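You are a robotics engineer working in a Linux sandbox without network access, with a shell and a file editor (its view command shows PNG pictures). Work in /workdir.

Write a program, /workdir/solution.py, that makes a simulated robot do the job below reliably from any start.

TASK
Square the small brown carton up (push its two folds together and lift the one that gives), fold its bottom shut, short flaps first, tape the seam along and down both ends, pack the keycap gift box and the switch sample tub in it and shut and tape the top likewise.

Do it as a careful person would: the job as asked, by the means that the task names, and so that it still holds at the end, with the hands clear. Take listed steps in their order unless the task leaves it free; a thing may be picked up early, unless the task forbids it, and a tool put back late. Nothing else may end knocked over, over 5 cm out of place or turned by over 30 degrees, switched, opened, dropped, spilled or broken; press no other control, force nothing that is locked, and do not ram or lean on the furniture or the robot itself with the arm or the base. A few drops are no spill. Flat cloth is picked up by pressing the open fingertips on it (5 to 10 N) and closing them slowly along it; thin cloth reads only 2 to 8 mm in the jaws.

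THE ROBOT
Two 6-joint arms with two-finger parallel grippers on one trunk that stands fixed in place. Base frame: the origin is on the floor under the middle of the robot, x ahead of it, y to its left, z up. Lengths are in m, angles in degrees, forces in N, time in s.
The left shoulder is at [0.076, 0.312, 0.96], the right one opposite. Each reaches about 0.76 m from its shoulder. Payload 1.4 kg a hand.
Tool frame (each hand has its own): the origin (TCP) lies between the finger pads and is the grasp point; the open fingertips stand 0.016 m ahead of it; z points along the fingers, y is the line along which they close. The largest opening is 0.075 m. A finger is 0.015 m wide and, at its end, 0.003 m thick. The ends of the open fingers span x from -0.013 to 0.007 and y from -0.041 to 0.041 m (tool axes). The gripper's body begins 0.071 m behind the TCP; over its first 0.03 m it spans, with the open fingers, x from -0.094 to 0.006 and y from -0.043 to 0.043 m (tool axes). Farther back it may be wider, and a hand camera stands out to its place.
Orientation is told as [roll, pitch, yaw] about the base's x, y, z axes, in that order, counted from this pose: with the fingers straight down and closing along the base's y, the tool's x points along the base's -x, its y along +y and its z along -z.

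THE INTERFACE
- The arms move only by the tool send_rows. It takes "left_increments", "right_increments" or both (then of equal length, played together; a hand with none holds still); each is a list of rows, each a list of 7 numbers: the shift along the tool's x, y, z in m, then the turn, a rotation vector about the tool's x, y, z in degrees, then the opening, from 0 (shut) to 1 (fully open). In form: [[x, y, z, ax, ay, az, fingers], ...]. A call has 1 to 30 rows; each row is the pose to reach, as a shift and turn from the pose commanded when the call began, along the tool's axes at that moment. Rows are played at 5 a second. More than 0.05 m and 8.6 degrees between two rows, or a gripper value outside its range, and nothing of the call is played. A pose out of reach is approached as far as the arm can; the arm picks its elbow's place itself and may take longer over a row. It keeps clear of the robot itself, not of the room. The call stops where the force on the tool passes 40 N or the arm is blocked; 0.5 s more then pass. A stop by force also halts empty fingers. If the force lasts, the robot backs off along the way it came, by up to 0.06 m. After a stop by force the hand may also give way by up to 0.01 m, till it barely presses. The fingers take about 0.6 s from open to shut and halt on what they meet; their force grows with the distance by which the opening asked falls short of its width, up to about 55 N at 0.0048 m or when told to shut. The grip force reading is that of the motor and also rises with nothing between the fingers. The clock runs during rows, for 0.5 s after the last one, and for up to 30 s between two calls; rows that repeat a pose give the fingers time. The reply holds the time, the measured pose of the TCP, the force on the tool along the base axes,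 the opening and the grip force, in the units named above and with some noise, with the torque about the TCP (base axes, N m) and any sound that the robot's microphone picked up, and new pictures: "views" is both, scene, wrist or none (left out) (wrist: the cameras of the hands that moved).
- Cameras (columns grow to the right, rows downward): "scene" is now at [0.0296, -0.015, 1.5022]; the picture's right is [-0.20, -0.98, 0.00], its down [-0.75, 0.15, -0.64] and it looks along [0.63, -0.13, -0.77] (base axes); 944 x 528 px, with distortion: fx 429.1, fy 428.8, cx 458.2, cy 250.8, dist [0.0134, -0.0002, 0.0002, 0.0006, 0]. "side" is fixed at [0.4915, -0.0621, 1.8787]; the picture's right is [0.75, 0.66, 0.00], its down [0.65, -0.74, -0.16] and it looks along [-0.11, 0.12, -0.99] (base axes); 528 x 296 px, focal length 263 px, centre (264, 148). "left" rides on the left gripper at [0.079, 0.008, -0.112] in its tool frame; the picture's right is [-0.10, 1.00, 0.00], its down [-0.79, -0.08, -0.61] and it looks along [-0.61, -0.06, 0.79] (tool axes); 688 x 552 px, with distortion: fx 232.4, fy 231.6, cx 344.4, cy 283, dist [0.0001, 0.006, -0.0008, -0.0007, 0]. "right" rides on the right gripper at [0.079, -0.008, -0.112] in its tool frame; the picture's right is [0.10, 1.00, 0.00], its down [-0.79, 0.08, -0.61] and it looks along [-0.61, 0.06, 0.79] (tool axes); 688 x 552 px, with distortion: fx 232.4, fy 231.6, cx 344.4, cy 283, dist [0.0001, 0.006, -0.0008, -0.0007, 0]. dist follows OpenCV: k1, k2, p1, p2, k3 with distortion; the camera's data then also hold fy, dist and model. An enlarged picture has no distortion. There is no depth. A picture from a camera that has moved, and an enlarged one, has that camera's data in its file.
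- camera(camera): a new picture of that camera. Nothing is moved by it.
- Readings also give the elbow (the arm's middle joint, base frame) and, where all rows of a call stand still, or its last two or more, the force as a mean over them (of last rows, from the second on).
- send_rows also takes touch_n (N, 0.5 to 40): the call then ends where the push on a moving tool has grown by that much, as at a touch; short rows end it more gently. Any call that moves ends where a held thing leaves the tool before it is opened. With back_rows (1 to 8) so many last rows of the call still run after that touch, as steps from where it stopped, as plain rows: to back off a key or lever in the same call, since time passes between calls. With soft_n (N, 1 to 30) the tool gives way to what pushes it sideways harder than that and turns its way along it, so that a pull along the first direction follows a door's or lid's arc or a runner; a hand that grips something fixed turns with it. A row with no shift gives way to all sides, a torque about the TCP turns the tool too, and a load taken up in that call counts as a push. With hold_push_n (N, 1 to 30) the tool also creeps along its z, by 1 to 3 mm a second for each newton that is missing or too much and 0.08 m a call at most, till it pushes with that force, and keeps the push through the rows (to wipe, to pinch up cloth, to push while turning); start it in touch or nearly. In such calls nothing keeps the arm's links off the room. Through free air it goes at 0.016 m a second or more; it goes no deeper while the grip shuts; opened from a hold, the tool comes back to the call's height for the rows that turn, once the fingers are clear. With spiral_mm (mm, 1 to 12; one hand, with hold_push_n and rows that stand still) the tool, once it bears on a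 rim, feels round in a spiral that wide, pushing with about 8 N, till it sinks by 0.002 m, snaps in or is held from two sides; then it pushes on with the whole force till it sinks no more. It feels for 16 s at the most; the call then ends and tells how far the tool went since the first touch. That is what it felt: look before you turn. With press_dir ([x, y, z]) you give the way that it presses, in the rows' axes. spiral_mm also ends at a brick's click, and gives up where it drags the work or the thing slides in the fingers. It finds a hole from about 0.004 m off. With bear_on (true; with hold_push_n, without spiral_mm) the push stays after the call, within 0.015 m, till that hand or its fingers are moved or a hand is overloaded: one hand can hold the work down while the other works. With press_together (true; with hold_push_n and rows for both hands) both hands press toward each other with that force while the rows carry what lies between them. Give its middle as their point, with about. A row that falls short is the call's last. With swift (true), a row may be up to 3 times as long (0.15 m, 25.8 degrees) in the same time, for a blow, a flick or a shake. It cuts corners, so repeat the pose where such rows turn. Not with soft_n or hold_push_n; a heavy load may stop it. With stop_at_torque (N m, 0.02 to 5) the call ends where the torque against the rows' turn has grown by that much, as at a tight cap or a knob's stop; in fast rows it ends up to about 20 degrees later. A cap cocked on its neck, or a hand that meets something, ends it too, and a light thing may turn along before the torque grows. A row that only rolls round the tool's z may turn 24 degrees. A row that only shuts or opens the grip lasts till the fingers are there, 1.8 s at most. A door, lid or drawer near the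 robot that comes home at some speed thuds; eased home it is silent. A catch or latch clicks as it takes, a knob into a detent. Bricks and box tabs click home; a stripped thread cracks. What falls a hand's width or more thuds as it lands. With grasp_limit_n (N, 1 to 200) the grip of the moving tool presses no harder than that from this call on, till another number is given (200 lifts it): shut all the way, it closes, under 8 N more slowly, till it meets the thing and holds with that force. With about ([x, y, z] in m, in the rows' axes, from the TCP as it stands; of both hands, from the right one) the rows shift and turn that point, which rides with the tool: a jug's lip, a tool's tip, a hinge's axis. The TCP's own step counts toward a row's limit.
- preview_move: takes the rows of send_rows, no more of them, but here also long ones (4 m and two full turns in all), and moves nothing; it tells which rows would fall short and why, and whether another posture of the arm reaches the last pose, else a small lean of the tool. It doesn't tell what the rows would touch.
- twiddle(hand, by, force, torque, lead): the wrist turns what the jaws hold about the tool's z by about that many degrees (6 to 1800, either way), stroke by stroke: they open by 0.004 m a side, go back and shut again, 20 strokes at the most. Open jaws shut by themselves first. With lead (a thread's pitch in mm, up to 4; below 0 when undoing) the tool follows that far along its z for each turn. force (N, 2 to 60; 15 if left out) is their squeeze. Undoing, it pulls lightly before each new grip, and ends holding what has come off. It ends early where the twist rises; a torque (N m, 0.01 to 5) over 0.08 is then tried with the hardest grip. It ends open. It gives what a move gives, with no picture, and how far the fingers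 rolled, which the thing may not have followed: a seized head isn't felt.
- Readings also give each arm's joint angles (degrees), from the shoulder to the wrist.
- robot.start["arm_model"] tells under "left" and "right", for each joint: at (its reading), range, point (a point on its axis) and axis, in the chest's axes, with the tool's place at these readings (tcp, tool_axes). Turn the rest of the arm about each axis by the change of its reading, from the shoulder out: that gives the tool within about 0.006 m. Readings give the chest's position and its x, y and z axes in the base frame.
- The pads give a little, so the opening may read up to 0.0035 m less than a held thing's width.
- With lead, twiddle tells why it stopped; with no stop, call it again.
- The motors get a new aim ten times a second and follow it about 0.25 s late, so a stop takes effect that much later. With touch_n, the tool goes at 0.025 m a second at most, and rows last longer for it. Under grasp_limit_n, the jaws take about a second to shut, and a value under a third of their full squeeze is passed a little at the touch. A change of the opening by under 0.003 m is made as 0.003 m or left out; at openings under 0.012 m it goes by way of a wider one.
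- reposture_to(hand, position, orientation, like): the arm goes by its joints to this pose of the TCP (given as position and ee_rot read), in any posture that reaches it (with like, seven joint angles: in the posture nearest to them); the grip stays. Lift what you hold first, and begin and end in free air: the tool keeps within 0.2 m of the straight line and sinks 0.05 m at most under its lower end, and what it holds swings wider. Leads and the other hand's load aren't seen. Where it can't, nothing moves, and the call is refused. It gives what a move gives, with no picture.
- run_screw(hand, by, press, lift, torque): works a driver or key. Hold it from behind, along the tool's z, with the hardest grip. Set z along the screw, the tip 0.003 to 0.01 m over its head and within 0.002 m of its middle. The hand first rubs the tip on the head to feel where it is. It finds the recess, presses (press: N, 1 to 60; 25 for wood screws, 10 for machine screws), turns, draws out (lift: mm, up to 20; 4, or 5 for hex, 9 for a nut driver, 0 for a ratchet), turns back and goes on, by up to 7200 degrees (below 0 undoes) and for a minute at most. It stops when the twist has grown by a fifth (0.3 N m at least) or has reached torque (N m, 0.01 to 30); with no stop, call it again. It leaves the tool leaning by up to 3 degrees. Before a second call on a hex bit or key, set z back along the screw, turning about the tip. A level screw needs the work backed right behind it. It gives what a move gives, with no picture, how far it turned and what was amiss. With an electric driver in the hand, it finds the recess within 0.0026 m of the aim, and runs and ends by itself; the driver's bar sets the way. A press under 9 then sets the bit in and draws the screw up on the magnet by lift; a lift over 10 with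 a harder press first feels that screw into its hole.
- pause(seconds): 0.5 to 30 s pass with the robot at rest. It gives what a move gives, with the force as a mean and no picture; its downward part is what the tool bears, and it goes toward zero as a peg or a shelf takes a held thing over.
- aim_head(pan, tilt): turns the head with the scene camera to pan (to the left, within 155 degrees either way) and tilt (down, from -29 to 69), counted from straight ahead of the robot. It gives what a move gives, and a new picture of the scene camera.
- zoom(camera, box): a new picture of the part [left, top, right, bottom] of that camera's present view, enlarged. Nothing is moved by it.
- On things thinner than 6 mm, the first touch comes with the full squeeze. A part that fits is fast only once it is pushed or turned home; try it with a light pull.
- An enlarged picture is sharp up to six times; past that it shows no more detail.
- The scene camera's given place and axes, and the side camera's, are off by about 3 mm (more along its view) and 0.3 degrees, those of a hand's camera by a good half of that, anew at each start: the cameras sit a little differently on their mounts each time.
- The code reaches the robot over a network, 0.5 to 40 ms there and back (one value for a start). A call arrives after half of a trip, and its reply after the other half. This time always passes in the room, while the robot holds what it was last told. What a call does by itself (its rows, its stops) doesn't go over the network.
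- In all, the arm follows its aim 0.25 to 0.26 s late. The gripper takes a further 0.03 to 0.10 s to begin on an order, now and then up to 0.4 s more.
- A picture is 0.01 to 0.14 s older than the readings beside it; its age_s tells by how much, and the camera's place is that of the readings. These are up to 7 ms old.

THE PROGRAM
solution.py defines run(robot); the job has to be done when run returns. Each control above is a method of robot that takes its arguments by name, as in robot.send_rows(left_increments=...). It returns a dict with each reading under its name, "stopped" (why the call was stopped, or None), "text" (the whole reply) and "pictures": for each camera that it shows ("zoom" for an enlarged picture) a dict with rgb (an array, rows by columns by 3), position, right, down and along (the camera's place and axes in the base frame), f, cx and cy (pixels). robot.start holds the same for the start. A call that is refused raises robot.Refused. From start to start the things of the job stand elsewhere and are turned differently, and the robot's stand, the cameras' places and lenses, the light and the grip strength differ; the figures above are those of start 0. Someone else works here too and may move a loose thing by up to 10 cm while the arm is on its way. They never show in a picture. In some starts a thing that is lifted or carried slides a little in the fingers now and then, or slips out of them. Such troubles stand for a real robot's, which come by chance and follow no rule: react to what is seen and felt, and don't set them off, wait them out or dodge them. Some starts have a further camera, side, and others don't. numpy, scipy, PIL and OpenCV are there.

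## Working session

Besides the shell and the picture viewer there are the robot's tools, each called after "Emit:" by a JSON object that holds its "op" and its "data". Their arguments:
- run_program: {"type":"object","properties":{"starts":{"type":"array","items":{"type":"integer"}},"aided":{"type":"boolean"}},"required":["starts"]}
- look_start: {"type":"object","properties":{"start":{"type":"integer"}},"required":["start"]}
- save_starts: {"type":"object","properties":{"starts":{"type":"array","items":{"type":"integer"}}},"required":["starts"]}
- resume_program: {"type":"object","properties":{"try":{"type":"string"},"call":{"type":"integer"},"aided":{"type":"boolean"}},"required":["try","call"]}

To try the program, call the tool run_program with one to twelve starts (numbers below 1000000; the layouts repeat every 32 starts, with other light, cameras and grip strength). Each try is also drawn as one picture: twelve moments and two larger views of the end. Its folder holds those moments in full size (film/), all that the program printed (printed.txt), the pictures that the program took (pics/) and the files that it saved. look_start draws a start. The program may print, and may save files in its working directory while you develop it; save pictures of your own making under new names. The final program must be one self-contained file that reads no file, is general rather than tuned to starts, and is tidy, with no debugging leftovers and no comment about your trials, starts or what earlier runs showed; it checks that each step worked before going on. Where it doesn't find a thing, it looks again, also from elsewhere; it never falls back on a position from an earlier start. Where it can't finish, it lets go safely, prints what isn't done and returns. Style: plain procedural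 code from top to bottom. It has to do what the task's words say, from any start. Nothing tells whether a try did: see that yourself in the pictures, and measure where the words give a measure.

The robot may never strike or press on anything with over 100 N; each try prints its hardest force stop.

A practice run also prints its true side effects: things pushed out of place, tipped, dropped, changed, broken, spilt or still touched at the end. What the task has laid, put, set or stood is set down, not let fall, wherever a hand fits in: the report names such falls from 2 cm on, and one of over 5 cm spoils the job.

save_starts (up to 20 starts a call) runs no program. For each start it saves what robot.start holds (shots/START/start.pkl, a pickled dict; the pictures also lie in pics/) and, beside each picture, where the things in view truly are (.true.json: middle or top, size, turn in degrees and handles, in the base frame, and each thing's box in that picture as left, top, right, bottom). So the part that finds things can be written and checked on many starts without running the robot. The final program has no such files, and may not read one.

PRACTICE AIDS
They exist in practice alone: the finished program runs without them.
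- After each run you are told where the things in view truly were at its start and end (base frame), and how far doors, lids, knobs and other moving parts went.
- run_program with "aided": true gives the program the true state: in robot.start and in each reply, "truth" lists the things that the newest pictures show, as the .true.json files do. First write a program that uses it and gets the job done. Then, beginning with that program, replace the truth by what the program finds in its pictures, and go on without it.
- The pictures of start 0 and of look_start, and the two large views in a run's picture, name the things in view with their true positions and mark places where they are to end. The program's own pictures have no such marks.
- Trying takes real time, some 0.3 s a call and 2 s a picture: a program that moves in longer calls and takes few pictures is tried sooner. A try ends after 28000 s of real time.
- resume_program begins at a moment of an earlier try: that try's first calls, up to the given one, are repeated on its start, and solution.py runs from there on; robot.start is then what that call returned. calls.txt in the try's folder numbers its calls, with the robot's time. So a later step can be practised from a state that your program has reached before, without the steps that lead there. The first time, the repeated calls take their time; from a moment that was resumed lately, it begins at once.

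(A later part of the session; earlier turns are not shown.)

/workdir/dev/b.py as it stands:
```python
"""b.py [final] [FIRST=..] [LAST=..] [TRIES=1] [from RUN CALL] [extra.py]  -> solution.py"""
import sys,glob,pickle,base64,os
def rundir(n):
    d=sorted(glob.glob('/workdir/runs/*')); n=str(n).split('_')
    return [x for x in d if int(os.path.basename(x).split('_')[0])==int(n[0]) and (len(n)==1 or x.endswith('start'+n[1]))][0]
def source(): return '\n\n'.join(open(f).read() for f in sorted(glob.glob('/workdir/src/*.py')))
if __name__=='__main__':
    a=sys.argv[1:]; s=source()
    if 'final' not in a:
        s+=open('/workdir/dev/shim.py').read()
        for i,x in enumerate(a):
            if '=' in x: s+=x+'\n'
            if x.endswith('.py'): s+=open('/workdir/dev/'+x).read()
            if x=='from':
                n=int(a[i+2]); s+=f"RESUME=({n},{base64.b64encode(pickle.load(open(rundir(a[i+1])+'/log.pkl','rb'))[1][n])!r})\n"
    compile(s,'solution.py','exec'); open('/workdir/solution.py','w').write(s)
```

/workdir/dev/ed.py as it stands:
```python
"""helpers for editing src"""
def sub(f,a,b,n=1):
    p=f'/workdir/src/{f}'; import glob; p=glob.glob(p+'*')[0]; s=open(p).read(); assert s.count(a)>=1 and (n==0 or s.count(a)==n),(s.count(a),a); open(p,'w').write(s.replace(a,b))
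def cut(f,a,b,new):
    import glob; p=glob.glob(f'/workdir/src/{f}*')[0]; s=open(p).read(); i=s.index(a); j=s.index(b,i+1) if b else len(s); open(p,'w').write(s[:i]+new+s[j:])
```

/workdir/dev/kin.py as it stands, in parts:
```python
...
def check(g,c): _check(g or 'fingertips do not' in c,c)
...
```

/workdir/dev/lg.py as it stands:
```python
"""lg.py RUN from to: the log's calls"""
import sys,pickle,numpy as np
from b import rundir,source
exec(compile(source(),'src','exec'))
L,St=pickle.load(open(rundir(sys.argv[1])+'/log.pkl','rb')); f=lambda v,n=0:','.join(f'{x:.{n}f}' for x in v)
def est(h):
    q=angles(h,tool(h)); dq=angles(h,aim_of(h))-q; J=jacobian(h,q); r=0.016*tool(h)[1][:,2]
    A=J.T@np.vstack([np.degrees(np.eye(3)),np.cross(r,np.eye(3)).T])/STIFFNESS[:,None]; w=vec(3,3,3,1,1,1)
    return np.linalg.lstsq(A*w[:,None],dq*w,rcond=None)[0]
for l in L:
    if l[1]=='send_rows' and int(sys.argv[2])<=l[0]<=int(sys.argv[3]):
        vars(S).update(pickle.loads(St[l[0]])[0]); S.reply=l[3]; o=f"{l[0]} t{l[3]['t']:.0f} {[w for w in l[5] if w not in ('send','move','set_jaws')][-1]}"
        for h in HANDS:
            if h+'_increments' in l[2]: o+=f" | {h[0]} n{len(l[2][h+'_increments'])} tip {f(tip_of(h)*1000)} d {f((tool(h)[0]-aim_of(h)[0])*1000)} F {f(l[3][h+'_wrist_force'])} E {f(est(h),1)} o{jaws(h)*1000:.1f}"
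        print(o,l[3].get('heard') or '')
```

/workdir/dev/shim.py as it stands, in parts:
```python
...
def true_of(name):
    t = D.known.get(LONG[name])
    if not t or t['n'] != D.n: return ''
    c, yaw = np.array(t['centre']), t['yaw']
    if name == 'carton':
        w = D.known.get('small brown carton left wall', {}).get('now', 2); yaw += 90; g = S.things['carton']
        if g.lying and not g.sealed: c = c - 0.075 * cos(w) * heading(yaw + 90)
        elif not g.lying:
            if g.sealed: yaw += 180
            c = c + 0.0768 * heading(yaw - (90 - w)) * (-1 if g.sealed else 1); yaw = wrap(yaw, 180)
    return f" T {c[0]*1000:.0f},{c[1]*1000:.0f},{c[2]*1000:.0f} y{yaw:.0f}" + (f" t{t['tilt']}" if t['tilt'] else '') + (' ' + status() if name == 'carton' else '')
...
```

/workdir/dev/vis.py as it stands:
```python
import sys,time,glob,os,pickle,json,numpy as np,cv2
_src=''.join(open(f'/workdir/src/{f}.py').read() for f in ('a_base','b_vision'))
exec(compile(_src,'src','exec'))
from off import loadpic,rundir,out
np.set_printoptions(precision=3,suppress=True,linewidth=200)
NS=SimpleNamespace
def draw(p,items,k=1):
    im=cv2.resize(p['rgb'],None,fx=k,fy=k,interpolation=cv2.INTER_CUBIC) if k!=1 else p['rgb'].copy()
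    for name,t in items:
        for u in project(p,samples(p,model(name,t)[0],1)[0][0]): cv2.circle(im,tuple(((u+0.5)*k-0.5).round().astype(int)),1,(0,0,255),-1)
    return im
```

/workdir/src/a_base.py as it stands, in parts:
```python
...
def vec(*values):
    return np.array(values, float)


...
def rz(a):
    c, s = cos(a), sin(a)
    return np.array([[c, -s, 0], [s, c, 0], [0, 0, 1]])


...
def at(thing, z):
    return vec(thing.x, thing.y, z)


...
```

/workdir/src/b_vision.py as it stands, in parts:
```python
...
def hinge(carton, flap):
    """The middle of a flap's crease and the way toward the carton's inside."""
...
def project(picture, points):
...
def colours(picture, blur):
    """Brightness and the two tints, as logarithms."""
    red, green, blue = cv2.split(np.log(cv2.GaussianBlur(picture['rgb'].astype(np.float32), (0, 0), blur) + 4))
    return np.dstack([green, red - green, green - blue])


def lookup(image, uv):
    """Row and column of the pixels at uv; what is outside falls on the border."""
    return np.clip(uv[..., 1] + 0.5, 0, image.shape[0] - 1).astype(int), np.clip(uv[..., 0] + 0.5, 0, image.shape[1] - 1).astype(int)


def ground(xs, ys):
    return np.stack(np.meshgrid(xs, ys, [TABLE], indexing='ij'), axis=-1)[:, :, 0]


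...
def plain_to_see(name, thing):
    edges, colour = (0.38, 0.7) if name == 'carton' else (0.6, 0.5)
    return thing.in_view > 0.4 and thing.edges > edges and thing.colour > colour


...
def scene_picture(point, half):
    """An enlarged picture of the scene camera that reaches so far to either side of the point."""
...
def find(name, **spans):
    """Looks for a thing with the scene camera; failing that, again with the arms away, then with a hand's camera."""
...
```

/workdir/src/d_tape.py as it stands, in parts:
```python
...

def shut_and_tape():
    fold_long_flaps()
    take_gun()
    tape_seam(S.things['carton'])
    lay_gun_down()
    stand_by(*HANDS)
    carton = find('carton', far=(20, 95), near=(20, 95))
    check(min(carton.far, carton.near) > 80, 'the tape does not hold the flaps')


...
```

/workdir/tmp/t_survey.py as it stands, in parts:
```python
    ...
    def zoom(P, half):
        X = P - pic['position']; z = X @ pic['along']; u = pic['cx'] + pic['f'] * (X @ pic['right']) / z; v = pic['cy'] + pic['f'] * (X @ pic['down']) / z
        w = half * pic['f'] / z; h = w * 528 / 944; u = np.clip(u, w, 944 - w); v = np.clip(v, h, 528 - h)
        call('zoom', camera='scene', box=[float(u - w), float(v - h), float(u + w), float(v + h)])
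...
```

```bash
cd /workdir/dev && python3 lg.py 73 171 228 | cut -c1-200; python3 refit.py 73:228
```

```text
171 t362 fold_pair | l n4 tip 487,-60,972 d 1,0,1 F -7,4,-2 E 0.2,-0.4,-0.8 o0.0 | r n4 tip 396,-191,972 d -1,-1,-0 F -3,0,-1 E 0.2,0.1,-0.3 o0.0 
172 t363 push_through | l n2 tip 469,-72,965 d 7,5,2 F 7,-1,5 E -1.0,-2.0,-1.6 o0.0 | r n2 tip 413,-177,967 d -7,-4,-2 F -3,-3,1 E 1.2,1.4,-1.0 o0.0 
173 t364 push_through | l n2 tip 462,-78,960 d 15,4,4 F -3,6,1 E -2.2,-2.5,-2.4 o0.0 | r n2 tip 419,-172,962 d -12,-6,-2 F 0,-3,4 E 2.3,2.4,-2.4 o0.0 
174 t365 push_through | l n2 tip 462,-80,955 d 16,3,6 F 5,2,5 E -2.5,-2.3,-3.1 o0.0 | r n2 tip 423,-168,957 d -9,-3,1 F -6,-3,5 E 2.1,2.0,-3.8 o0.0 
175 t366 push_through | l n2 tip 460,-83,948 d 19,4,8 F 3,4,9 E -3.0,-2.9,-4.2 o0.0 | r n2 tip 426,-165,948 d -6,-1,2 F 1,-2,6 E 1.5,1.4,-3.7 o0.0 
176 t367 push_through | l n2 tip 454,-89,941 d 18,2,10 F 2,4,9 E -2.6,-2.8,-5.0 o0.0 | r n2 tip 427,-163,940 d -5,-1,3 F -2,-3,5 E 1.3,1.4,-4.8 o0.0 
177 t368 push_through | l n2 tip 451,-93,932 d 15,-2,9 F 6,-1,9 E -2.1,-1.6,-4.2 o0.0 | r n2 tip 429,-161,930 d -2,1,4 F 0,-1,6 E 0.8,0.9,-4.4 o0.0 
178 t369 push_through | l n3 tip 450,-93,923 d 10,-5,11 F -2,4,7 E -0.9,-0.9,-5.2 o0.0 | r n3 tip 430,-160,919 d 3,3,5 F -2,-2,5 E -0.1,0.2,-3.8 o0.0 
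179 t372 fold_pair | l n12 tip 494,-53,998 d 0,1,0 F -7,4,-3 E 0.3,-0.6,-0.4 o0.0 | r n12 tip 391,-198,997 d 1,-0,-0 F 0,0,-2 E -0.1,-0.1,0.5 o0.0 
180 t376 travel | l n17 tip 304,421,1004 d 1,1,0 F 2,2,2 E -0.1,0.1,-0.0 o0.0 
181 t378 travel | r n7 tip 305,-420,1003 d 2,1,-1 F 3,-1,2 E -0.5,-0.1,1.8 o0.0 
183 t385 travel | l n23 tip 391,-88,991 d -2,-2,1 F 3,-4,1 E 0.2,0.2,-0.4 o75.0 
184 t391 fold_long_flaps | l n17 tip 388,-81,920 d 14,-16,18 F -0,-2,14 E 0.2,0.2,-7.6 o37.6 
185 t392 fold_long_flaps | l n6 tip 385,-78,912 d 25,-29,28 F -2,1,22 E -0.2,0.6,-13.1 o37.6 
186 t397 travel | r n19 tip 422,-560,814 d 0,1,-0 F -3,3,1 E -0.2,-0.4,0.6 o45.2 
188 t399 grip_gun | r n5 tip 425,-570,754 d -0,-1,-0 F 0,-0,1 E 0.3,0.2,-0.1 o45.2 
189 t400 shut_on | r n1 tip 426,-569,753 d 0,1,-1 F -1,1,1 E -0.4,-0.3,1.1 o21.8 
190 t402 take_gun | r n7 tip 428,-571,835 d -5,-5,-9 F 4,-6,-6 E 0.5,0.8,4.2 o21.8 
191 t408 travel | r n30 tip 552,-196,1176 d -5,-1,-17 F -4,1,-8 E 1.1,0.9,2.9 o21.8 
192 t410 travel | r n3 tip 554,-219,1138 d -6,-0,-14 F -4,0,-7 E 0.9,0.3,2.6 o21.8 
193 t411 roll_to | r n3 tip 561,-226,1126 d -5,-1,-14 F -0,0,-5 E 1.0,0.6,2.9 o21.8 
194 t414 roll_to | r n14 tip 566,-232,1046 d -6,-1,-15 F -0,-1,-2 E -0.2,-0.3,3.3 o21.8 
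195 t416 roll_to | r n8 tip 560,-228,1044 d 23,-21,-1 F 2,-4,-5 E -7.5,3.3,2.7 o21.8 
196 t418 roll_to | r n7 tip 561,-228,1077 d 23,-21,-5 F 3,-3,-6 E -7.9,2.9,3.4 o21.8 rip
197 t420 roll_to | r n6 tip 564,-228,1092 d 2,-7,-9 F -5,-1,-7 E -0.9,1.7,2.5 o21.8 rip
198 t421 roll_to | r n5 tip 561,-227,1115 d -4,-2,-13 F -2,1,-6 E 0.3,0.3,2.7 o21.8 
199 t423 roll_to | r n4 tip 544,-211,1112 d -6,-1,-13 F 5,-2,-1 E 1.1,0.6,2.4 o21.8 
200 t424 roll_to | r n5 tip 536,-203,1110 d 2,1,6 F 3,-1,5 E 0.3,0.1,-1.3 o21.8 rip
201 t427 roll_to | r n9 tip 504,-169,1111 d 5,1,7 F 4,-1,4 E -1.2,-0.8,-0.5 o21.8 rip
202 t429 roll_to | r n8 tip 471,-140,1112 d 4,1,9 F 3,-0,4 E -0.2,0.2,-1.5 o21.8 rip
203 t432 tape_seam | l n12 tip 373,-64,954 d 2,1,-1 F 3,-2,1 E -0.6,0.4,1.1 o22.2 
204 t435 travel | l n11 tip 428,-40,947 d -0,-0,3 F 6,-2,1 E -0.1,-1.3,-1.3 o0.0 
205 t437 tape_seam | l n9 tip 426,-36,918 d -5,-18,39 F 0,3,22 E 0.3,-2.0,-14.8 o0.0 
206 t441 roll_to | r n16 tip 406,-76,1113 d 7,2,13 F 2,-0,4 E -2.3,-1.2,-0.9 o21.8 rip, rip, rip
207 t445 roll_to | r n16 tip 340,-15,1096 d 5,-2,9 F -1,-2,3 E -1.2,0.8,-1.5 o21.8 rip
208 t447 roll_to | r n11 tip 302,24,1073 d 4,-6,3 F 1,-2,1 E -2.7,1.0,-0.7 o21.8 rip
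209 t449 roll_to | r n4 tip 287,41,1069 d 3,-6,3 F -0,-1,0 E -1.0,1.6,-0.9 o21.8 rip
210 t450 roll_to | r n3 tip 286,42,1071 d -0,-3,-7 F -0,-0,-3 E -0.2,0.3,1.7 o21.8 
211 t451 roll_to | r n3 tip 273,54,1060 d -3,1,-10 F 1,1,-2 E 1.1,-0.6,2.6 o21.8 
212 t452 roll_to | r n2 tip 275,50,1053 d -4,5,-9 F -1,2,-3 E 1.3,-1.3,2.5 o21.8 
213 t453 roll_to | r n3 tip 277,48,1051 d -9,18,-8 F -5,5,-3 E 4.3,-4.5,1.9 o21.8 rip
214 t454 roll_to | r n4 tip 278,49,1030 d -9,18,-7 F -5,4,-2 E 5.8,-3.8,1.3 o21.8 rip
215 t456 roll_to | r n3 tip 285,45,1017 d -9,20,-7 F -5,3,-2 E 2.9,-5.3,1.9 o21.8 rip
216 t457 roll_to | r n3 tip 296,33,1019 d -10,20,-7 F -4,6,-4 E 2.0,-5.9,2.5 o21.8 snap
217 t459 roll_to | r n7 tip 282,46,1017 d -3,-1,-12 F 0,-3,-4 E -0.2,-0.9,3.3 o21.8 
218 t461 tape_seam | r n9 tip 291,36,1137 d -3,0,-12 F -0,-0,-6 E -0.8,-1.2,3.1 o21.8 
219 t464 tape_seam | l n10 tip 429,-38,967 d -0,1,-2 F -1,-1,-0 E 0.2,-0.4,0.5 o0.0 
220 t472 travel | r n30 tip 473,-401,1031 d -8,-2,-9 F -2,0,-4 E -0.1,1.1,3.1 o21.8 
221 t475 travel | r n13 tip 428,-568,834 d -5,-2,-9 F -4,4,-4 E -0.7,0.2,5.4 o21.8 
222 t476 lay_gun_down | r n5 tip 428,-570,769 d -5,-4,-7 F -2,3,-3 E 1.1,1.0,2.7 o21.8 
223 t478 lay_gun_down | r n6 tip 426,-571,754 d 0,-1,-0 F -2,4,-1 E 0.3,0.3,-0.1 o21.8 
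224 t479 release | r n1 tip 426,-571,754 d 0,-2,0 F -1,1,0 E 0.7,0.3,-0.8 o44.8 
225 t480 leave_gun | r n3 tip 405,-584,819 d -0,-1,-0 F 0,1,-2 E 0.4,0.0,-0.1 o44.8 
226 t484 travel | l n14 tip 305,421,1004 d 2,0,0 F 2,2,0 E -0.2,0.1,0.0 o0.0 
227 t488 travel | r n18 tip 304,-420,1004 d 0,1,-1 F 2,-1,0 E -0.3,-0.1,1.5 o44.8 
73:228 {'x': 0.44, 'y': -0.128, 'yaw': 46.156, 'shear': 90.288, 'far': 63.134, 'left': 93.421, 'near': 25.155, 'right': 91.421, 'score': 822.442, 'in_view': 1.0, 'edges': 0.483, 'colour': 0.712} 1.0
```

View /workdir/tmp/m.jpg

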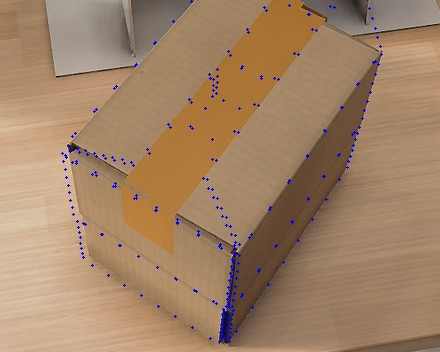

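```bash
cd /workdir/dev && cat refit.py; python3 - <<'E'
from ed import *
sub('d',"""    carton = find('carton', far=(20, 95), near=(20, 95))
    check(min(carton.far, carton.near) > 80, 'the tape does not hold the flaps')
""","""    check(seam_is_taped(find('carton')), 'the tape does not lie along the seam')
""")
sub('d',"def shut_and_tape():",'''def seam_is_taped(carton):
    """Whether the whole seam is of a deeper colour than the flaps beside it."""
    top = at(carton, hinge(carton, 'far')[0][2] + 0.002)
    picture = scene_picture(top, 0.3)
    points = top + ground((-0.055, -0.005, 0.005, 0.055), np.linspace(-0.1, 0.1, 21)) * vec(1, 1, 0) @ rz(carton.yaw).T
    depth = colours(picture, 1.5)[lookup(picture['rgb'], project(picture, points))][..., 2]
    return np.mean(depth[1:3] > np.median(depth[::3]) + 0.25) > 0.85


def shut_and_tape():''')
E
sed -n '/^def lookup/,/^def studied/p' ../src/b_vision.py; python3 - <<'E'
import numpy as np, glob
from PIL import Image
f=sorted(glob.glob('/workdir/runs/073*/pics/*zoom.png'))[-1]; im=np.array(Image.open(f).convert('RGB')).astype(float); print(f,im.shape)
h,w,_=im.shape; r=im[int(h*.45),int(w*.4):int(w*.62):6]; print(np.round(np.log(r[:,1]+4)-np.log(r[:,2]+4),2))
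E
```

```text
"""refit.py RUN CALL...: fits again offline with the present code and draws the result"""
from vis import *
from b import rundir
def case(run,n):
    d=rundir(run); L=pickle.load(open(d+'/log.pkl','rb'))[0]; l=[l for l in L if l[0]==n and l[1]=='fit'][0]; S.edge=l[9]
    calls=[x for x in L if x[1] in('zoom','camera','aim_head')]; fs=sorted(f for f in glob.glob(d+'/pics/*.png') if not os.path.basename(f).startswith('000'))
    p=loadpic(fs[len(fs)-len(calls)+[x[0] for x in calls].index(n)][:-4]); p.update(l[8]); p['shown']=cv2.imdecode(l[7],0)
    return p,l
if __name__=='__main__':
    ims=[]
    for a in sys.argv[1:]:
        run,n=a.split(':'); p,l=case(run,int(n)); t0=time.time(); t=fit(studied(p),l[2],l[3],(0.115,0.115),{'tub':0,'gift box':88}.get(l[2],16),l[5])
        print(a,{k:round(float(v),3) for k,v in vars(t).items() if k not in('lying','sealed') and v},round(time.time()-t0,1))
        p['rgb']=(p['rgb']*(0.6+0.4*p['shown'][...,None])).astype(np.uint8); im=draw(p,[(l[2],t)]); u=project(p,at(t,0.8)).astype(int); h=220 if l[2]=='carton' else 150
        im=cv2.copyMakeBorder(im,400,400,400,400,0); u=np.clip(u,0,900)+400; ims.append(cv2.resize(im[u[1]-int(h*.8):u[1]+int(h*.8),u[0]-h:u[0]+h],(440,352)))
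    while len(ims)%3 and len(ims)>3: ims.append(0*ims[0])
    out(np.vstack([np.hstack(ims[i:i+3]) for i in range(0,len(ims),3)]))
def lookup(image, uv):
    """Row and column of the pixels at uv; what is outside falls on the border."""
    return np.clip(uv[..., 1] + 0.5, 0, image.shape[0] - 1).astype(int), np.clip(uv[..., 0] + 0.5, 0, image.shape[1] - 1).astype(int)


def ground(xs, ys):
    return np.stack(np.meshgrid(xs, ys, [TABLE], indexing='ij'), axis=-1)[:, :, 0]


def studied(picture):
/workdir/runs/073_start18/pics/272_zoom.png (523, 944, 3)
[0.26 0.26 0.27 0.69 0.7  0.69 0.68 0.69 0.68 0.68 0.69 0.68 0.69 0.69
 0.68 0.65 0.26 0.26 0.26 0.25 0.25 0.26 0.25 0.25 0.26 0.26 0.25 0.26
 0.26 0.25 0.33 0.29 0.32 0.32 0.32]
```

```bash
cd /workdir/dev && python3 - <<'E'
from ed import *
sub('d',"np.median(depth[::3]) + 0.25","np.median(depth[::3]) + 0.2")
E
cat > x1.py <<'E'
def BODY(): print('taped', seam_is_taped(find('carton')))
E
python3 b.py TRIES=1 FIRST=8 from 73 227 x1.py
```

```text
(no output)
```

Emit:
{"op": "resume_program", "data": {"try": "073_start18", "call": 227, "aided": true}}

```text
start 18: the program ran to its end; ended at 496 s after 6 calls; force stops 0; side effects: none; picture: runs/074_start18/film.png
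truly, at the start (base frame, m): small brown carton middle [0.476, -0.118, 0.742], turned -89.0 degrees; keycap gift box middle [0.51, 0.196, 0.758], turned -162.0 degrees; small brown carton inside top [0.431, -0.119, 0.818], turned -89.0 degrees; switch sample tub middle [0.338, 0.175, 0.761], turned 173.0 degrees; small brown carton front bottom flap middle [0.387, -0.119, 0.742], turned to 0.0 degrees (shut 90.0, open 0.0); small brown carton left bottom flap middle [0.39, -0.084, 0.748], turned to 0.0 degrees (shut 90.0, open 0.0); small brown carton back bottom flap middle [0.389, -0.269, 0.751], turned to 0.0 degrees (shut 90.0, open 0.0); small brown carton left wall middle [0.475, -0.083, 0.748], turned to 2.0 degrees (shut 90.0, open 0.0); small brown carton back wall middle [0.478, -0.268, 0.751], turned to 178.0 degrees (shut 90.0, open 0.0); small brown carton left top flap middle [0.56, -0.082, 0.748], turned to 0.0 degrees (shut 90.0, open 0.0); small brown carton front top flap middle [0.565, -0.117, 0.742], turned to 0.0 degrees (shut 90.0, open 0.0); small brown carton back top flap middle [0.567, -0.267, 0.751], turned to 0.0 degrees (shut 90.0, open 0.0); folded green t-shirt middle [0.436, 0.514, 0.77], turned -89.0 degrees; folded green t-shirt middle [0.433, 0.505, 0.75], turned -91.0 degrees; macro pad leaflet middle [0.721, -0.2, 0.873], turned 90.0 degrees; teal tape gun middle [0.554, -0.506, 0.769], turned 3.0 degrees
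truly, at the end (base frame, m): small brown carton middle [0.386, -0.18, 0.866], turned -44.0 degrees; keycap gift box middle [0.358, 0.267, 0.758], turned -180.0 degrees; small brown carton inside top [0.439, -0.124, 0.911], turned -44.0 degrees; switch sample tub middle [0.484, 0.266, 0.761], turned 172.0 degrees; small brown carton front bottom flap middle [0.412, -0.152, 0.917], turned to 90.4 degrees (shut 90.0, open 0.0); small brown carton left bottom flap middle [0.387, -0.077, 0.91], turned to 95.1 degrees (shut 90.0, open 0.0); small brown carton left wall middle [0.361, -0.049, 0.866], turned to 87.4 degrees (shut 90.0, open 0.0); small brown carton back bottom flap middle [0.47, -0.101, 0.917], turned to 90.4 degrees (shut 90.0, open 0.0); small brown carton right bottom flap middle [0.496, -0.177, 0.91], turned to 94.7 degrees (shut 90.0, open 0.0); small brown carton front top flap middle [0.386, -0.179, 0.778], turned to 1.1 degrees (shut 90.0, open 0.0); small brown carton right wall middle [0.522, -0.204, 0.866], turned to 87.4 degrees (shut 90.0, open 0.0); small brown carton back wall middle [0.497, -0.074, 0.866], turned to 92.6 degrees (shut 90.0, open 0.0); small brown carton left top flap middle [0.361, -0.049, 0.782], turned to 0.0 degrees (shut 90.0, open 0.0); small brown carton right top flap middle [0.522, -0.204, 0.782], turned to -0.0 degrees (shut 90.0, open 0.0); small brown carton back top flap middle [0.497, -0.074, 0.778], turned to 0.4 degrees (shut 90.0, open 0.0); folded green t-shirt middle [0.436, 0.514, 0.77], turned -89.0 degrees
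truly, parts that move: small brown carton front bottom flap turns from 90 (shut) to 0 (open) degrees: 0 at the start, 0 to 90.5 on the way, 90.4 at the end; small brown carton left bottom flap turns from 90 (shut) to 0 (open) degrees: 0 at the start, 0 to 95.2 on the way, 95.1 at the end; small brown carton back bottom flap turns from 90 (shut) to 0 (open) degrees: 0 at the start, 0 to 90.4 on the way, 90.4 at the end; small brown carton left wall turns from 90 (shut) to 0 (open) degrees: 2 at the start, 2 to 87.5 on the way, 87.4 at the end; small brown carton back wall turns from 90 (shut) to 0 (open) degrees: 178 at the start, 92.5 to 178 on the way, 92.6 at the end; small brown carton left top flap turns from 90 (shut) to 0 (open) degrees: 0 at the start, 0 to 0 on the way, 0 at the end; small brown carton front top flap turns from 90 (shut) to 0 (open) degrees: 0 at the start, 0 to 6.2 on the way, 1.1 at the end; small brown carton back top flap turns from 90 (shut) to 0 (open) degrees: 0 at the start, -4.1 to 1.2 on the way, 0.4 at the end
[228] carton 440,-128 y46 v1.00 e.51 c.67 T 442,-127,866 y46 t90 Kbf=90 fbf=90 lbf=95 rbf=95 Kw=93 lw=87 rw=87
[231] carton 441,-129 y46 v1.00 e.52 c.69 T 442,-127,866 y46 t90 Kbf=90 fbf=90 lbf=95 rbf=95 Kw=93 lw=87 rw=87
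[233] w carton 442,-128 y46 v.33 e.55 c.47 T 442,-127,866 y46 t90 Kbf=90 fbf=90 lbf=95 rbf=95 Kw=93 lw=87 rw=87
EXC Trouble('the carton is not to be seen') ['BODY:1667', 'find:665', 'check:38']
```

```bash
cd /workdir/dev && sed -n '1,17p' ../src/b_vision.py && sed -n '/^def studied/,/^def altered/p' ../src/b_vision.py; grep -h "carton [0-9]" ../runs/06[4-7]*/printed.txt | grep -o "e\.[0-9]* c\.[0-9]*" | sort | awk '{print}' | awk 'NR%6==1' | tr '\n' ';'
```

```text
# ---------------------------------------------------------------- models of the things

FLAPS = ('far', 'left', 'near', 'right')
ROLLER, ROLL = vec(0.142, -0.050, 0), vec(0.036, 0.009, 0)      # in the gun's axes, from its middle

# Tints, log(red / green) and log(green / blue), counted from the table's, and their spread.
TINTS = {'card': (0.015, 0.05, 0.1), 'green': (-0.26, -0.03, 0.09),
         'white': (-0.16, -0.2, 0.07), 'teal': (-0.95, -0.2, 0.3)}


def carton_frame(carton):
    """Middle and axes of the carton: x across it, y along it, z toward the flaps being worked on."""
    if carton.lying:
        return at(carton, TABLE + BOARD + 0.075 * sin(carton.shear)), rz(carton.yaw) @ ry(-90)
    return at(carton, TABLE + (0.053 if carton.sealed else 0.1265)), rz(carton.yaw)


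def studied(picture):
    """Adds to a picture the distance to the next edge of each of 12 directions, and its tints."""
    image = colours(picture, 1.0) * np.float32([1, 2, 2])
    gx, gy = (cv2.Sobel(image, cv2.CV_32F, *d, scale=1 / 8) for d in ((1, 0), (0, 1)))
    c2, s2 = (gx * gx - gy * gy).sum(axis=2), 2 * (gx * gy).sum(axis=2)
    strength, normal = np.hypot(c2, s2)**0.5, np.arctan2(s2, c2) / 2
    low = max(0.006, 2 * np.median(strength))
    edges = cv2.Canny(*(np.int16(4000 * strength * f(normal)) for f in (np.cos, np.sin)), 4000 * low, 8000 * low, L2gradient=True)
    way = np.degrees(normal) + 90
    distance = [cv2.distanceTransform(np.uint8((edges == 0) | (abs(wrap(way - 15 * k, 180)) > 16)), cv2.DIST_L2, 3) for k in range(12)]
    tint = colours(picture, 2.0)[..., 1:]
    table = lookup(tint, project(picture, ground(S.edge + np.arange(0.02, FREE_DEPTH, 0.01), np.arange(-0.5, 0.4, 0.01))))
    wood = tint[table][(tint[table] > 0.06).all(axis=2) & (picture['shown'][table] > 0)]
    check(len(wood) > 10, 'the table is not to be seen')
    return {**picture, 'distance': np.dstack(distance), 'tint': tint - np.median(wood, axis=0)}


def likeness(picture, tint):
    """From -1 to 1: how well each pixel matches a tint."""
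    if tint not in picture:
        d = picture['tint'] - np.float32(TINTS[tint][:2])
        picture[tint] = 2 * np.exp(-(d * d).sum(axis=2) / TINTS[tint][2]**2 / 2) - 1
    return picture[tint]


def samples(picture, faces, reach):
    """Visible points of the faces' edges (with direction and length) and insides (with area), in pixels."""
    eye, middle = picture['position'], faces.mean(axis=1)
    k = (np.arange(32 // faces.shape[1]) + 0.5)[:, None] / (32 // faces.shape[1])
    rim = faces[:, :, None] + k * (np.roll(faces, -1, axis=1) - faces)[:, :, None]
    points = np.stack([middle[:, None, None] + part * (rim - middle[:, None, None]) for part in (1, 0.5, 0.87)])
    corner = project(picture, faces) @ [1, 1j]
    side = np.roll(corner, -1, axis=1) - corner
    area = abs(((corner - corner.mean(axis=1, keepdims=True)).conj() * side).imag) / 4
    rays = (points - eye).reshape(-1, 3)
    normal = np.cross(faces[:, 0] - middle, faces[:, 1] - middle)
    behind = abs(rays @ normal.T) > 1.001 * abs(((middle - eye) * normal).sum(axis=1))
    turn = (rays @ np.cross(faces - eye, np.roll(faces, -1, axis=1) - eye).transpose(1, 2, 0)) > 0
    seen = ~(behind & (turn.all(axis=0) | ~turn.any(axis=0))).any(axis=1).reshape(points.shape[:-1])
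    side, area = (np.repeat(v[..., None] / len(k), len(k), axis=2) for v in (side, area))
    rim, side = rim[seen[0]], side[seen[0]] + 1e-6
    # Edges that fall on one another in the picture count as one.
    spot, length = np.complex64(project(picture, rim) @ [1, 1j]), abs(side)
    back = np.complex64(length / side)
    off = (spot - spot[:, None]) * back[:, None]
    i, j = np.nonzero((abs(off.imag) < 2.5 * reach) & (abs(off.real) < length.max(initial=0)))
    shared = np.clip((length[i] + length[j]) / 2 - abs(off.real[i, j]), 0, np.minimum(length[i], length[j]))
    crowd = np.bincount(i, shared / (1 + (off.imag[i, j] / reach)**4) * (abs((back[i] / back[j]).imag) < 0.3), len(rim)) / length
    way = np.round(np.angle(side, deg=True) / 15).astype(int) % 12
    return (rim, way, length / crowd), (points[1:][seen[1:]], np.stack([area, area])[seen[1:]])


def agreement(picture, name, thing, reach, shifts=np.zeros((1, 3))):
    """For each shift of the thing: a score, the share that is in view, and how well its edges and its tint fit."""
    faces, tint = model(name, thing)
    (rim, way, length), (inside, area) = samples(picture, faces, reach)
    rim, inside = (lookup(picture['rgb'], project(picture, points + shifts[:, None])) for points in (rim, inside))
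    on_rim, on_face = picture['shown'][rim] * length, picture['shown'][inside] * area
    edges = (on_rim / (1 + (picture['distance'][(*rim, way)] / reach)**2)).sum(axis=1)
    colour = (on_face * likeness(picture, tint)[inside]).sum(axis=1)
    on_rim, on_face = on_rim.sum(axis=1) + 1, on_face.sum(axis=1) + 1
    score = edges - 0.3 * on_rim + 1.5 * colour / np.sqrt(area.sum())
    return score, on_rim / length.sum(), edges / on_rim, (1 + colour / on_face) / 2


def altered(thing, key, value):
e.27 c.74;e.53 c.82;e.54 c.88;e.56 c.82;e.57 c.82;e.57 c.90;e.58 c.82;e.58 c.95;e.59 c.85;e.59 c.94;e.60 c.93;e.63 c.88;e.68 c.75;
```

```bash
cd /workdir/dev && python3 - <<'E'
from ed import *
sub('b',"(0.38, 0.7) if name == 'carton'","(0.38, 0.55) if name == 'carton'")
E
python3 b.py TRIES=1 FIRST=8 from 73 227 x1.py
```

```text
(no output)
```

Emit:
{"op": "resume_program", "data": {"try": "073_start18", "call": 227, "aided": true}}

```text
start 18: the program ran to its end; ended at 902 s after 201 calls; force stops 0; side effects: none; picture: runs/075_start18/film.png
truly, at the start (base frame, m): small brown carton middle [0.476, -0.118, 0.742], turned -89.0 degrees; keycap gift box middle [0.51, 0.196, 0.758], turned -162.0 degrees; small brown carton inside top [0.431, -0.119, 0.818], turned -89.0 degrees; switch sample tub middle [0.338, 0.175, 0.761], turned 173.0 degrees; small brown carton front bottom flap middle [0.387, -0.119, 0.742], turned to 0.0 degrees (shut 90.0, open 0.0); small brown carton left bottom flap middle [0.39, -0.084, 0.748], turned to 0.0 degrees (shut 90.0, open 0.0); small brown carton back bottom flap middle [0.389, -0.269, 0.751], turned to 0.0 degrees (shut 90.0, open 0.0); small brown carton left wall middle [0.475, -0.083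, 0.748], turned to 2.0 degrees (shut 90.0, open 0.0); small brown carton back wall middle [0.478, -0.268, 0.751], turned to 178.0 degrees (shut 90.0, open 0.0); small brown carton left top flap middle [0.56, -0.082, 0.748], turned to 0.0 degrees (shut 90.0, open 0.0); small brown carton front top flap middle [0.565, -0.117, 0.742], turned to 0.0 degrees (shut 90.0, open 0.0); small brown carton back top flap middle [0.567, -0.267, 0.751], turned to 0.0 degrees (shut 90.0, open 0.0); folded green t-shirt middle [0.436, 0.514, 0.77], turned -89.0 degrees; folded green t-shirt middle [0.433, 0.505, 0.75], turned -91.0 degrees; macro pad leaflet middle [0.721, -0.2, 0.873], turned 90.0 degrees; teal tape gun middle [0.554, -0.506, 0.769], turned 3.0 degrees
truly, at the end (base frame, m): small brown carton middle [0.5, -0.078, 0.792], turned -46.0 degrees; keycap gift box middle [0.475, -0.107, 0.765], turned 133.0 degrees; switch sample tub middle [0.435, -0.147, 0.765], turned 129.0 degrees; folded green t-shirt middle [0.436, 0.514, 0.77], turned -89.0 degrees; folded green t-shirt middle [0.433, 0.505, 0.75], turned -91.0 degrees; small brown carton back top flap middle [0.421, -0.162, 0.843], turned to 90.4 degrees (shut 90.0, open 0.0); small brown carton back wall middle [0.393, -0.188, 0.792], turned to 92.3 degrees (shut 90.0, open 0.0); small brown carton right top flap middle [0.497, -0.188, 0.837], turned to 93.5 degrees (shut 90.0, open 0.0); small brown carton right wall middle [0.524, -0.214, 0.792], turned to 87.7 degrees (shut 90.0, open 0.0); teal tape gun middle [0.561, -0.512, 0.769], turned 2.0 degrees; small brown carton back bottom flap middle [0.421, -0.162, 0.742], turned to 90.0 degrees (shut 90.0, open 0.0); small brown carton left top flap middle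 [0.397, -0.079, 0.837], turned to 93.9 degrees (shut 90.0, open 0.0); small brown carton front top flap middle [0.473, -0.104, 0.843], turned to 90.4 degrees (shut 90.0, open 0.0); small brown carton right bottom flap middle [0.497, -0.188, 0.745], turned to 89.7 degrees (shut 90.0, open 0.0); small brown carton left wall middle [0.37, -0.052, 0.792], turned to 87.7 degrees (shut 90.0, open 0.0); small brown carton left bottom flap middle [0.397, -0.079, 0.745], turned to 89.7 degrees (shut 90.0, open 0.0)
truly, parts that move: small brown carton front bottom flap turns from 90 (shut) to 0 (open) degrees: 0 at the start, 0 to 90.4 on the way, 90 at the end; small brown carton left bottom flap turns from 90 (shut) to 0 (open) degrees: 0 at the start, 0 to 95.1 on the way, 89.7 at the end; small brown carton back bottom flap turns from 90 (shut) to 0 (open) degrees: 0 at the start, 0 to 90.4 on the way, 90 at the end; small brown carton left wall turns from 90 (shut) to 0 (open) degrees: 2 at the start, 2 to 87.7 on the way, 87.7 at the end; small brown carton back wall turns from 90 (shut) to 0 (open) degrees: 178 at the start, 92.3 to 178 on the way, 92.3 at the end; small brown carton left top flap turns from 90 (shut) to 0 (open) degrees: 0 at the start, 0 to 155.6 on the way, 93.9 at the end; small brown carton front top flap turns from 90 (shut) to 0 (open) degrees: 0 at the start, -17.7 to 90.4 on the way, 90.4 at the end; small brown carton back top flap turns from 90 (shut) to 0 (open) degrees: 0 at the start, -2.9 to 90.5 on the way, 90.4 at the end
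e.88 c.83 T 447,316,761 y175
[299] w tub 437,325 y0 v.74 e.91 c.91 T 439,327,761 y176
[301] w tub 436,327 y0 v.56 e.67 c.92 T 439,327,761 y176
[306] carton 412,-17 y11 v.83 e.69 c.59 T 564,17,792 y11 t90 Kbf=90 fbf=90 lbf=90 rbf=90 ftf=-2 Kw=92 lw=88 rw=88
== 12 [311] t653 folding the top's short flaps
[312] carton 400,-19 y12 f-2 n-1 v1.00 e.74 c.57 T 553,15,792 y11 t90 Kbf=90 fbf=90 lbf=90 rbf=90 ftf=-2 Kw=92 lw=88 rw=88
[313] carton 400,-19 y11 l1 r1 v1.00 e.74 c.58 T 553,15,792 y11 t90 Kbf=90 fbf=90 lbf=90 rbf=90 ftf=-2 Kw=92 lw=88 rw=88
[316] carton 401,-19 y11 v1.00 e.70 c.58 T 553,15,792 y11 t90 Kbf=90 fbf=90 lbf=90 rbf=90 ftf=-2 Kw=92 lw=88 rw=88
[330] carton 402,-18 y13 l90 r101 v1.00 e.75 c.68 T 553,15,792 y11 t90 Kbf=90 fbf=90 lbf=90 rbf=90 ftf=-2 ltf=94 rtf=94 Kw=92 lw=88 rw=88
== 13 [330] t694 turning the carton for taping
[331] carton 402,-19 y13 f-2 n-2 v1.00 e.76 c.69 T 553,15,792 y11 t90 Kbf=90 fbf=90 lbf=90 rbf=90 ftf=-2 ltf=94 rtf=94 Kw=92 lw=88 rw=88
[333] carton 403,-19 y13 v.94 e.75 c.67 T 553,15,792 y11 t90 Kbf=90 fbf=90 lbf=90 rbf=90 ftf=-2 ltf=94 rtf=94 Kw=92 lw=88 rw=88
[340] carton 440,-133 y44 f-1 n-2 v1.00 e.66 c.76 T 552,-24,792 y44 t90 Kbf=90 fbf=90 lbf=90 rbf=90 ftf=-2 ltf=94 rtf=94 Kw=92 lw=88 rw=88
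== 14 [340] t715 shutting and taping the top
[341] carton 440,-133 y44 f-1 n-2 v1.00 e.70 c.77 T 552,-24,792 y44 t90 Kbf=90 fbf=90 lbf=90 rbf=90 ftf=-2 ltf=94 rtf=94 Kw=92 lw=88 rw=88
[348] carton 444,-131 y44 f-1 n16 v1.00 e.71 c.79 T 556,-24,792 y44 t90 Kbf=90 fbf=90 lbf=90 rbf=90 Ktf=17 ftf=-2 ltf=94 rtf=94 Kw=92 lw=88 rw=88
[355] carton 446,-136 y44 f18 n16 v1.00 e.73 c.78 T 558,-28,792 y43 t90 Kbf=90 fbf=90 lbf=90 rbf=90 Ktf=17 ftf=17 ltf=94 rtf=94 Kw=92 lw=88 rw=88
[358] carton 447,-136 y44 v.92 e.70 c.72 T 558,-28,792 y43 t90 Kbf=90 fbf=90 lbf=90 rbf=90 Ktf=17 ftf=17 ltf=94 rtf=94 Kw=92 lw=88 rw=88
[370] carton 446,-136 y44 f45 n40 v1.00 e.74 c.82 T 558,-28,792 y43 t90 Kbf=90 fbf=90 lbf=90 rbf=90 Ktf=41 ftf=44 ltf=94 rtf=94 Kw=92 lw=88 rw=88
[375] w gun 451,-541 y39 v.45 e.65 c.61 T 449,-531,769 y34
[415] carton 445,-136 y44 v1.00 e.62 c.62 T 557,-27,792 y44 t90 Kbf=90 fbf=90 lbf=90 rbf=90 Ktf=90 ftf=90 ltf=94 rtf=94 Kw=92 lw=88 rw=88
== 15 [416] t887 putting the tape gun back
[417] gun 451,-539 y38 v.95 e.88 c.88 T 452,-537,769 y38
[419] w gun 446,-551 y38 v.66 e.69 c.79 T 452,-537,769 y38
[421] w gun 446,-551 y38 v.59 e.70 c.82 T 452,-537,769 y38
[428] gun 560,-514 y2 v1.00 e.92 c.91 T 561,-512,769 y2
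== END [428] t902
```

```bash
cd /workdir/dev && sed -i 's/ \* (-1 if g.sealed else 1); yaw/; yaw/' shim.py; head -32 ../runs/075*/printed.txt | cut -c1-110; python3 lg.py 75 228 311 | grep -v travel | cut -c1-190
```

```text
[228] carton 440,-128 y46 v1.00 e.51 c.67 T 442,-127,866 y46 t90 Kbf=90 fbf=90 lbf=95 rbf=95 Kw=93 lw=87 rw=87
taped True
== 8 [229] t488 tipping the carton over
[230] carton 440,-129 y46 v1.00 e.50 c.67 T 442,-127,866 y46 t90 Kbf=90 fbf=90 lbf=95 rbf=95 Kw=93 lw=87 rw=87
[233] carton 442,-129 y46 v.90 e.46 c.66 T 442,-127,866 y46 t90 Kbf=90 fbf=90 lbf=95 rbf=95 Kw=93 lw=87 rw=87
[239] carton 404,-32 y9 v1.00 e.60 c.64 T 405,-31,866 y9 t90 Kbf=90 fbf=90 lbf=95 rbf=95 Kw=93 lw=87 rw=87
[242] carton 405,-32 y9 v1.00 e.59 c.64 T 405,-31,866 y9 t90 Kbf=90 fbf=90 lbf=95 rbf=95 Kw=93 lw=87 rw=87
== 9 [250] t541 standing the carton upright
[251] carton 382,-0 y5 f-1 v.90 e.68 c.88 T 383,3,895 y5 t180 Kbf=90 fbf=90 lbf=94 rbf=93 Kw=92 lw=88 rw=88
[253] carton 382,-0 y4 v.77 e.69 c.89 T 383,3,895 y5 t180 Kbf=90 fbf=90 lbf=94 rbf=93 Kw=92 lw=88 rw=88
== 10 [268] t572 packing the gift box
[269] carton 419,-22 y11 f-3 n0 v1.00 e.72 c.67 T 570,14,792 y12 t90 Kbf=90 fbf=90 lbf=92 rbf=92 ftf=-4 Kw=92 
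[270] carton 419,-21 y12 f-3 l0 n0 r0 v1.00 e.71 c.67 T 570,14,792 y12 t90 Kbf=90 fbf=90 lbf=92 rbf=92 ftf=-4 
[271] gift box 358,262 y0 v1.00 e.92 c.68 T 358,267,758 y-180
[273] w gift box 357,266 y1 v.69 e.88 c.77 T 358,267,758 y-180
[278] carton 419,-21 y12 v.74 e.73 c.65 T 570,14,792 y12 t90 Kbf=90 fbf=90 lbf=92 rbf=92 ftf=-4 Kw=92 lw=88 rw
== 11 [283] t602 packing the tub
[284] carton 432,-19 y12 f-3 n0 v1.00 e.71 c.59 T 583,17,792 y12 t90 Kbf=90 fbf=90 lbf=90 rbf=90 ftf=-4 Kw=92 
[286] carton 432,-19 y12 v.97 e.70 c.57 T 583,17,792 y12 t90 Kbf=90 fbf=90 lbf=90 rbf=90 ftf=-4 Kw=92 lw=88 rw
[293] carton 412,-17 y11 f-1 n1 v1.00 e.73 c.60 T 564,17,792 y11 t90 Kbf=90 fbf=90 lbf=90 rbf=90 ftf=-2 Kw=92 
[294] carton 412,-17 y11 f-1 l4 n1 r-0 v1.00 e.75 c.61 T 564,17,792 y11 t90 Kbf=90 fbf=90 lbf=90 rbf=90 ftf=-2
[295] tub 483,262 y0 v1.01 e.94 c.69 T 484,266,761 y172
[297] w tub 451,309 y0 v1.00 e.88 c.83 T 447,316,761 y175
[299] w tub 437,325 y0 v.74 e.91 c.91 T 439,327,761 y176
[301] w tub 436,327 y0 v.56 e.67 c.92 T 439,327,761 y176
[306] carton 412,-17 y11 v.83 e.69 c.59 T 564,17,792 y11 t90 Kbf=90 fbf=90 lbf=90 rbf=90 ftf=-2 Kw=92 lw=88 rw
== 12 [311] t653 folding the top's short flaps
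[312] carton 400,-19 y12 f-2 n-1 v1.00 e.74 c.57 T 553,15,792 y11 t90 Kbf=90 fbf=90 lbf=90 rbf=90 ftf=-2 Kw=92
[313] carton 400,-19 y11 l1 r1 v1.00 e.74 c.58 T 553,15,792 y11 t90 Kbf=90 fbf=90 lbf=90 rbf=90 ftf=-2 Kw=92 l
[316] carton 401,-19 y11 v1.00 e.70 c.58 T 553,15,792 y11 t90 Kbf=90 fbf=90 lbf=90 rbf=90 ftf=-2 Kw=92 lw=88 r
[330] carton 402,-18 y13 l90 r101 v1.00 e.75 c.68 T 553,15,792 y11 t90 Kbf=90 fbf=90 lbf=90 rbf=90 ftf=-2 ltf=
== 13 [330] t694 turning the carton for taping
234 t498 slide_to | l n7 tip 407,-42,920 d 1,-2,8 F 0,-0,13 E 1.6,-1.4,-6.2 o0.0 | r n7 tip 476,-215,918 d -0,0,3 F 4,-0,7 E 0.0,0.3,-2.6 o0.0 
235 t503 slide_to | l n23 tip 439,58,920 d 0,-5,6 F -4,1,4 E 0.7,0.2,-3.7 o0.0 | r n23 tip 385,-114,921 d 17,-5,5 F 4,-5,12 E -1.9,3.9,-6.0 o0.0 
236 t504 slide_to | l n5 tip 444,58,960 d 0,0,-2 F -4,2,-3 E -0.5,0.6,1.4 o0.0 | r n5 tip 372,-103,959 d 0,-1,-2 F 0,0,-1 E -0.4,-0.5,2.1 o0.0 
243 t518 tip_over | l n2 tip 364,91,844 d -1,-1,2 F -2,0,1 E 1.0,-2.6,-2.1 o0.0 | r n2 tip 402,-164,841 d 0,1,1 F -0,0,1 E 0.1,-0.8,0.4 o0.0 
244 t520 tip_over | l n5 tip 368,78,846 d -1,5,-5 F -0,5,3 E 1.2,-6.4,-2.3 o0.0 | r n5 tip 399,-151,842 d 4,-4,-4 F 2,-7,-1 E -0.1,4.5,-0.7 o0.0 
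245 t526 carried | l n30 tip 395,79,910 d -2,2,-4 F 1,0,-1 E 0.5,-1.0,0.5 o0.0 | r n30 tip 427,-139,907 d 1,-2,-2 F -2,0,-0 E 0.0,1.5,-0.1 o0.0 
247 t533 carried | l n12 tip 442,60,896 d 5,-14,41 F -3,6,19 E 2.5,-5.5,-15.1 o0.0 | r n12 tip 465,-128,890 d -0,7,41 F -5,-11,20 E 2.7,8.4,-14.5 o0.0 
248 t536 tip_over | l n11 tip 425,122,896 d -2,-12,23 F -0,1,9 E 1.7,0.1,-8.5 o0.0 | r n11 tip 482,-196,867 d 0,-1,-2 F -2,1,-0 E -0.9,-1.1,0.7 o0.0 
254 t550 stand_up | l n5 tip 300,-5,899 d -1,1,0 F -1,3,1 E 6.7,-3.6,-3.4 o75.0 
255 t552 stand_up | l n5 tip 307,-3,910 d -0,2,-0 F -2,-0,-3 E 4.2,-2.2,-1.9 o39.2 
256 t555 shut_on | l n1 tip 312,-7,925 d 4,-2,14 F -1,2,2 E 6.9,-4.3,-6.2 o2.8 
257 t560 stand_up | l n21 tip 485,3,905 d 0,4,-1 F -6,2,-3 E -0.1,-1.0,-0.5 o2.8 
258 t560 lower | l n1 tip 486,2,901 d 1,3,-0 F 1,-1,0 E -0.0,-1.2,-0.7 o2.8 
259 t561 lower | l n1 tip 487,1,897 d 1,2,1 F 0,-1,2 E -0.0,-1.2,-1.3 o2.8 
260 t562 lower | l n1 tip 487,1,893 d 2,2,2 F 1,-1,1 E 0.1,-1.4,-1.8 o2.8 
261 t562 lower | l n1 tip 487,-0,888 d 1,1,2 F -0,0,3 E 0.0,-1.0,-1.6 o2.8 
262 t563 lower | l n1 tip 487,-1,885 d 2,0,4 F 1,0,2 E 0.2,-1.4,-2.6 o2.8 
263 t564 lower | l n1 tip 487,-3,883 d 2,-2,6 F 1,-0,7 E 0.7,-1.5,-3.9 o2.8 
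264 t565 lower | l n1 tip 487,-3,884 d 2,-2,2 F 0,0,-1 E -0.2,0.4,-0.8 o2.8 
265 t566 stand_up | l n5 tip 501,2,880 d 4,1,0 F -8,3,-1 E -1.1,-0.0,-0.6 o2.8 
266 t568 release | l n1 tip 501,2,881 d 4,1,1 F 1,0,-0 E -1.0,-0.5,-0.9 o37.8 
267 t569 stand_up | l n6 tip 480,47,938 d -1,-0,-1 F -2,0,-2 E -0.3,0.3,0.9 o59.8 
274 t580 pick_up | l n5 tip 357,267,748 d 0,1,0 F 0,-0,2 E -0.2,-0.1,-0.7 o74.8 
275 t582 shut_on | l n1 tip 357,267,748 d -0,1,0 F -0,-0,-1 E -0.1,-0.0,0.0 o51.4 
276 t583 pick_up | l n4 tip 358,267,801 d 0,1,-2 F 0,-0,-4 E 0.2,-0.1,3.0 o51.4 
279 t592 pack | l n19 tip 456,-12,766 d -1,1,1 F -4,3,0 E 0.1,0.1,-0.4 o51.4 
280 t593 pack | l n3 tip 456,-13,758 d -0,1,2 F 3,-3,3 E -0.1,0.5,-1.2 o51.4 
281 t594 release | l n1 tip 456,-13,758 d -1,1,2 F 1,-1,-0 E 0.0,0.6,-1.4 o61.4 
282 t598 pack | l n16 tip 422,-21,944 d -0,1,-2 F -0,1,-2 E -0.5,0.0,1.5 o61.4 
287 t608 drag_to | l n4 tip 506,-1,870 d -1,2,2 F -8,5,-2 E 0.1,-0.5,-1.7 o61.4 
288 t612 shut_on | l n1 tip 506,-0,869 d -1,2,1 F -3,2,-0 E 0.1,-0.2,-0.8 o2.8 
289 t614 drag_to | l n6 tip 487,-0,868 d 1,2,0 F 4,-2,2 E -0.3,-0.2,-0.5 o2.8 
290 t616 release | l n1 tip 487,0,868 d 2,2,0 F 2,-0,0 E -0.4,-0.2,-0.3 o60.2 
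291 t617 drag_to | l n4 tip 479,37,948 d 0,2,-2 F -1,0,-1 E -0.6,0.2,1.3 o60.2 
302 t629 pick_up | l n5 tip 436,327,754 d 0,0,0 F -0,1,2 E 0.0,0.1,-0.1 o75.0 
303 t632 shut_on | l n1 tip 437,328,753 d 1,1,-1 F -2,0,-0 E 0.0,-0.0,0.5 o51.4 
304 t634 pick_up | l n4 tip 436,328,807 d -0,1,-2 F 0,0,-2 E 0.3,-0.1,2.7 o51.4 
307 t643 pack | l n18 tip 382,-21,781 d 1,2,10 F 5,-5,16 E 0.4,0.7,-8.2 o51.4 
308 t644 pack | l n3 tip 382,-20,778 d 1,3,16 F -2,-1,22 E 0.5,0.9,-13.8 o51.4 
309 t646 release | l n1 tip 384,-20,783 d 3,3,21 F 0,-1,1 E 0.4,1.2,-17.5 o61.2 
310 t649 pack | l n16 tip 414,-19,951 d -1,-0,-0 F 4,-3,1 E 0.0,0.1,0.2 o61.4 
```

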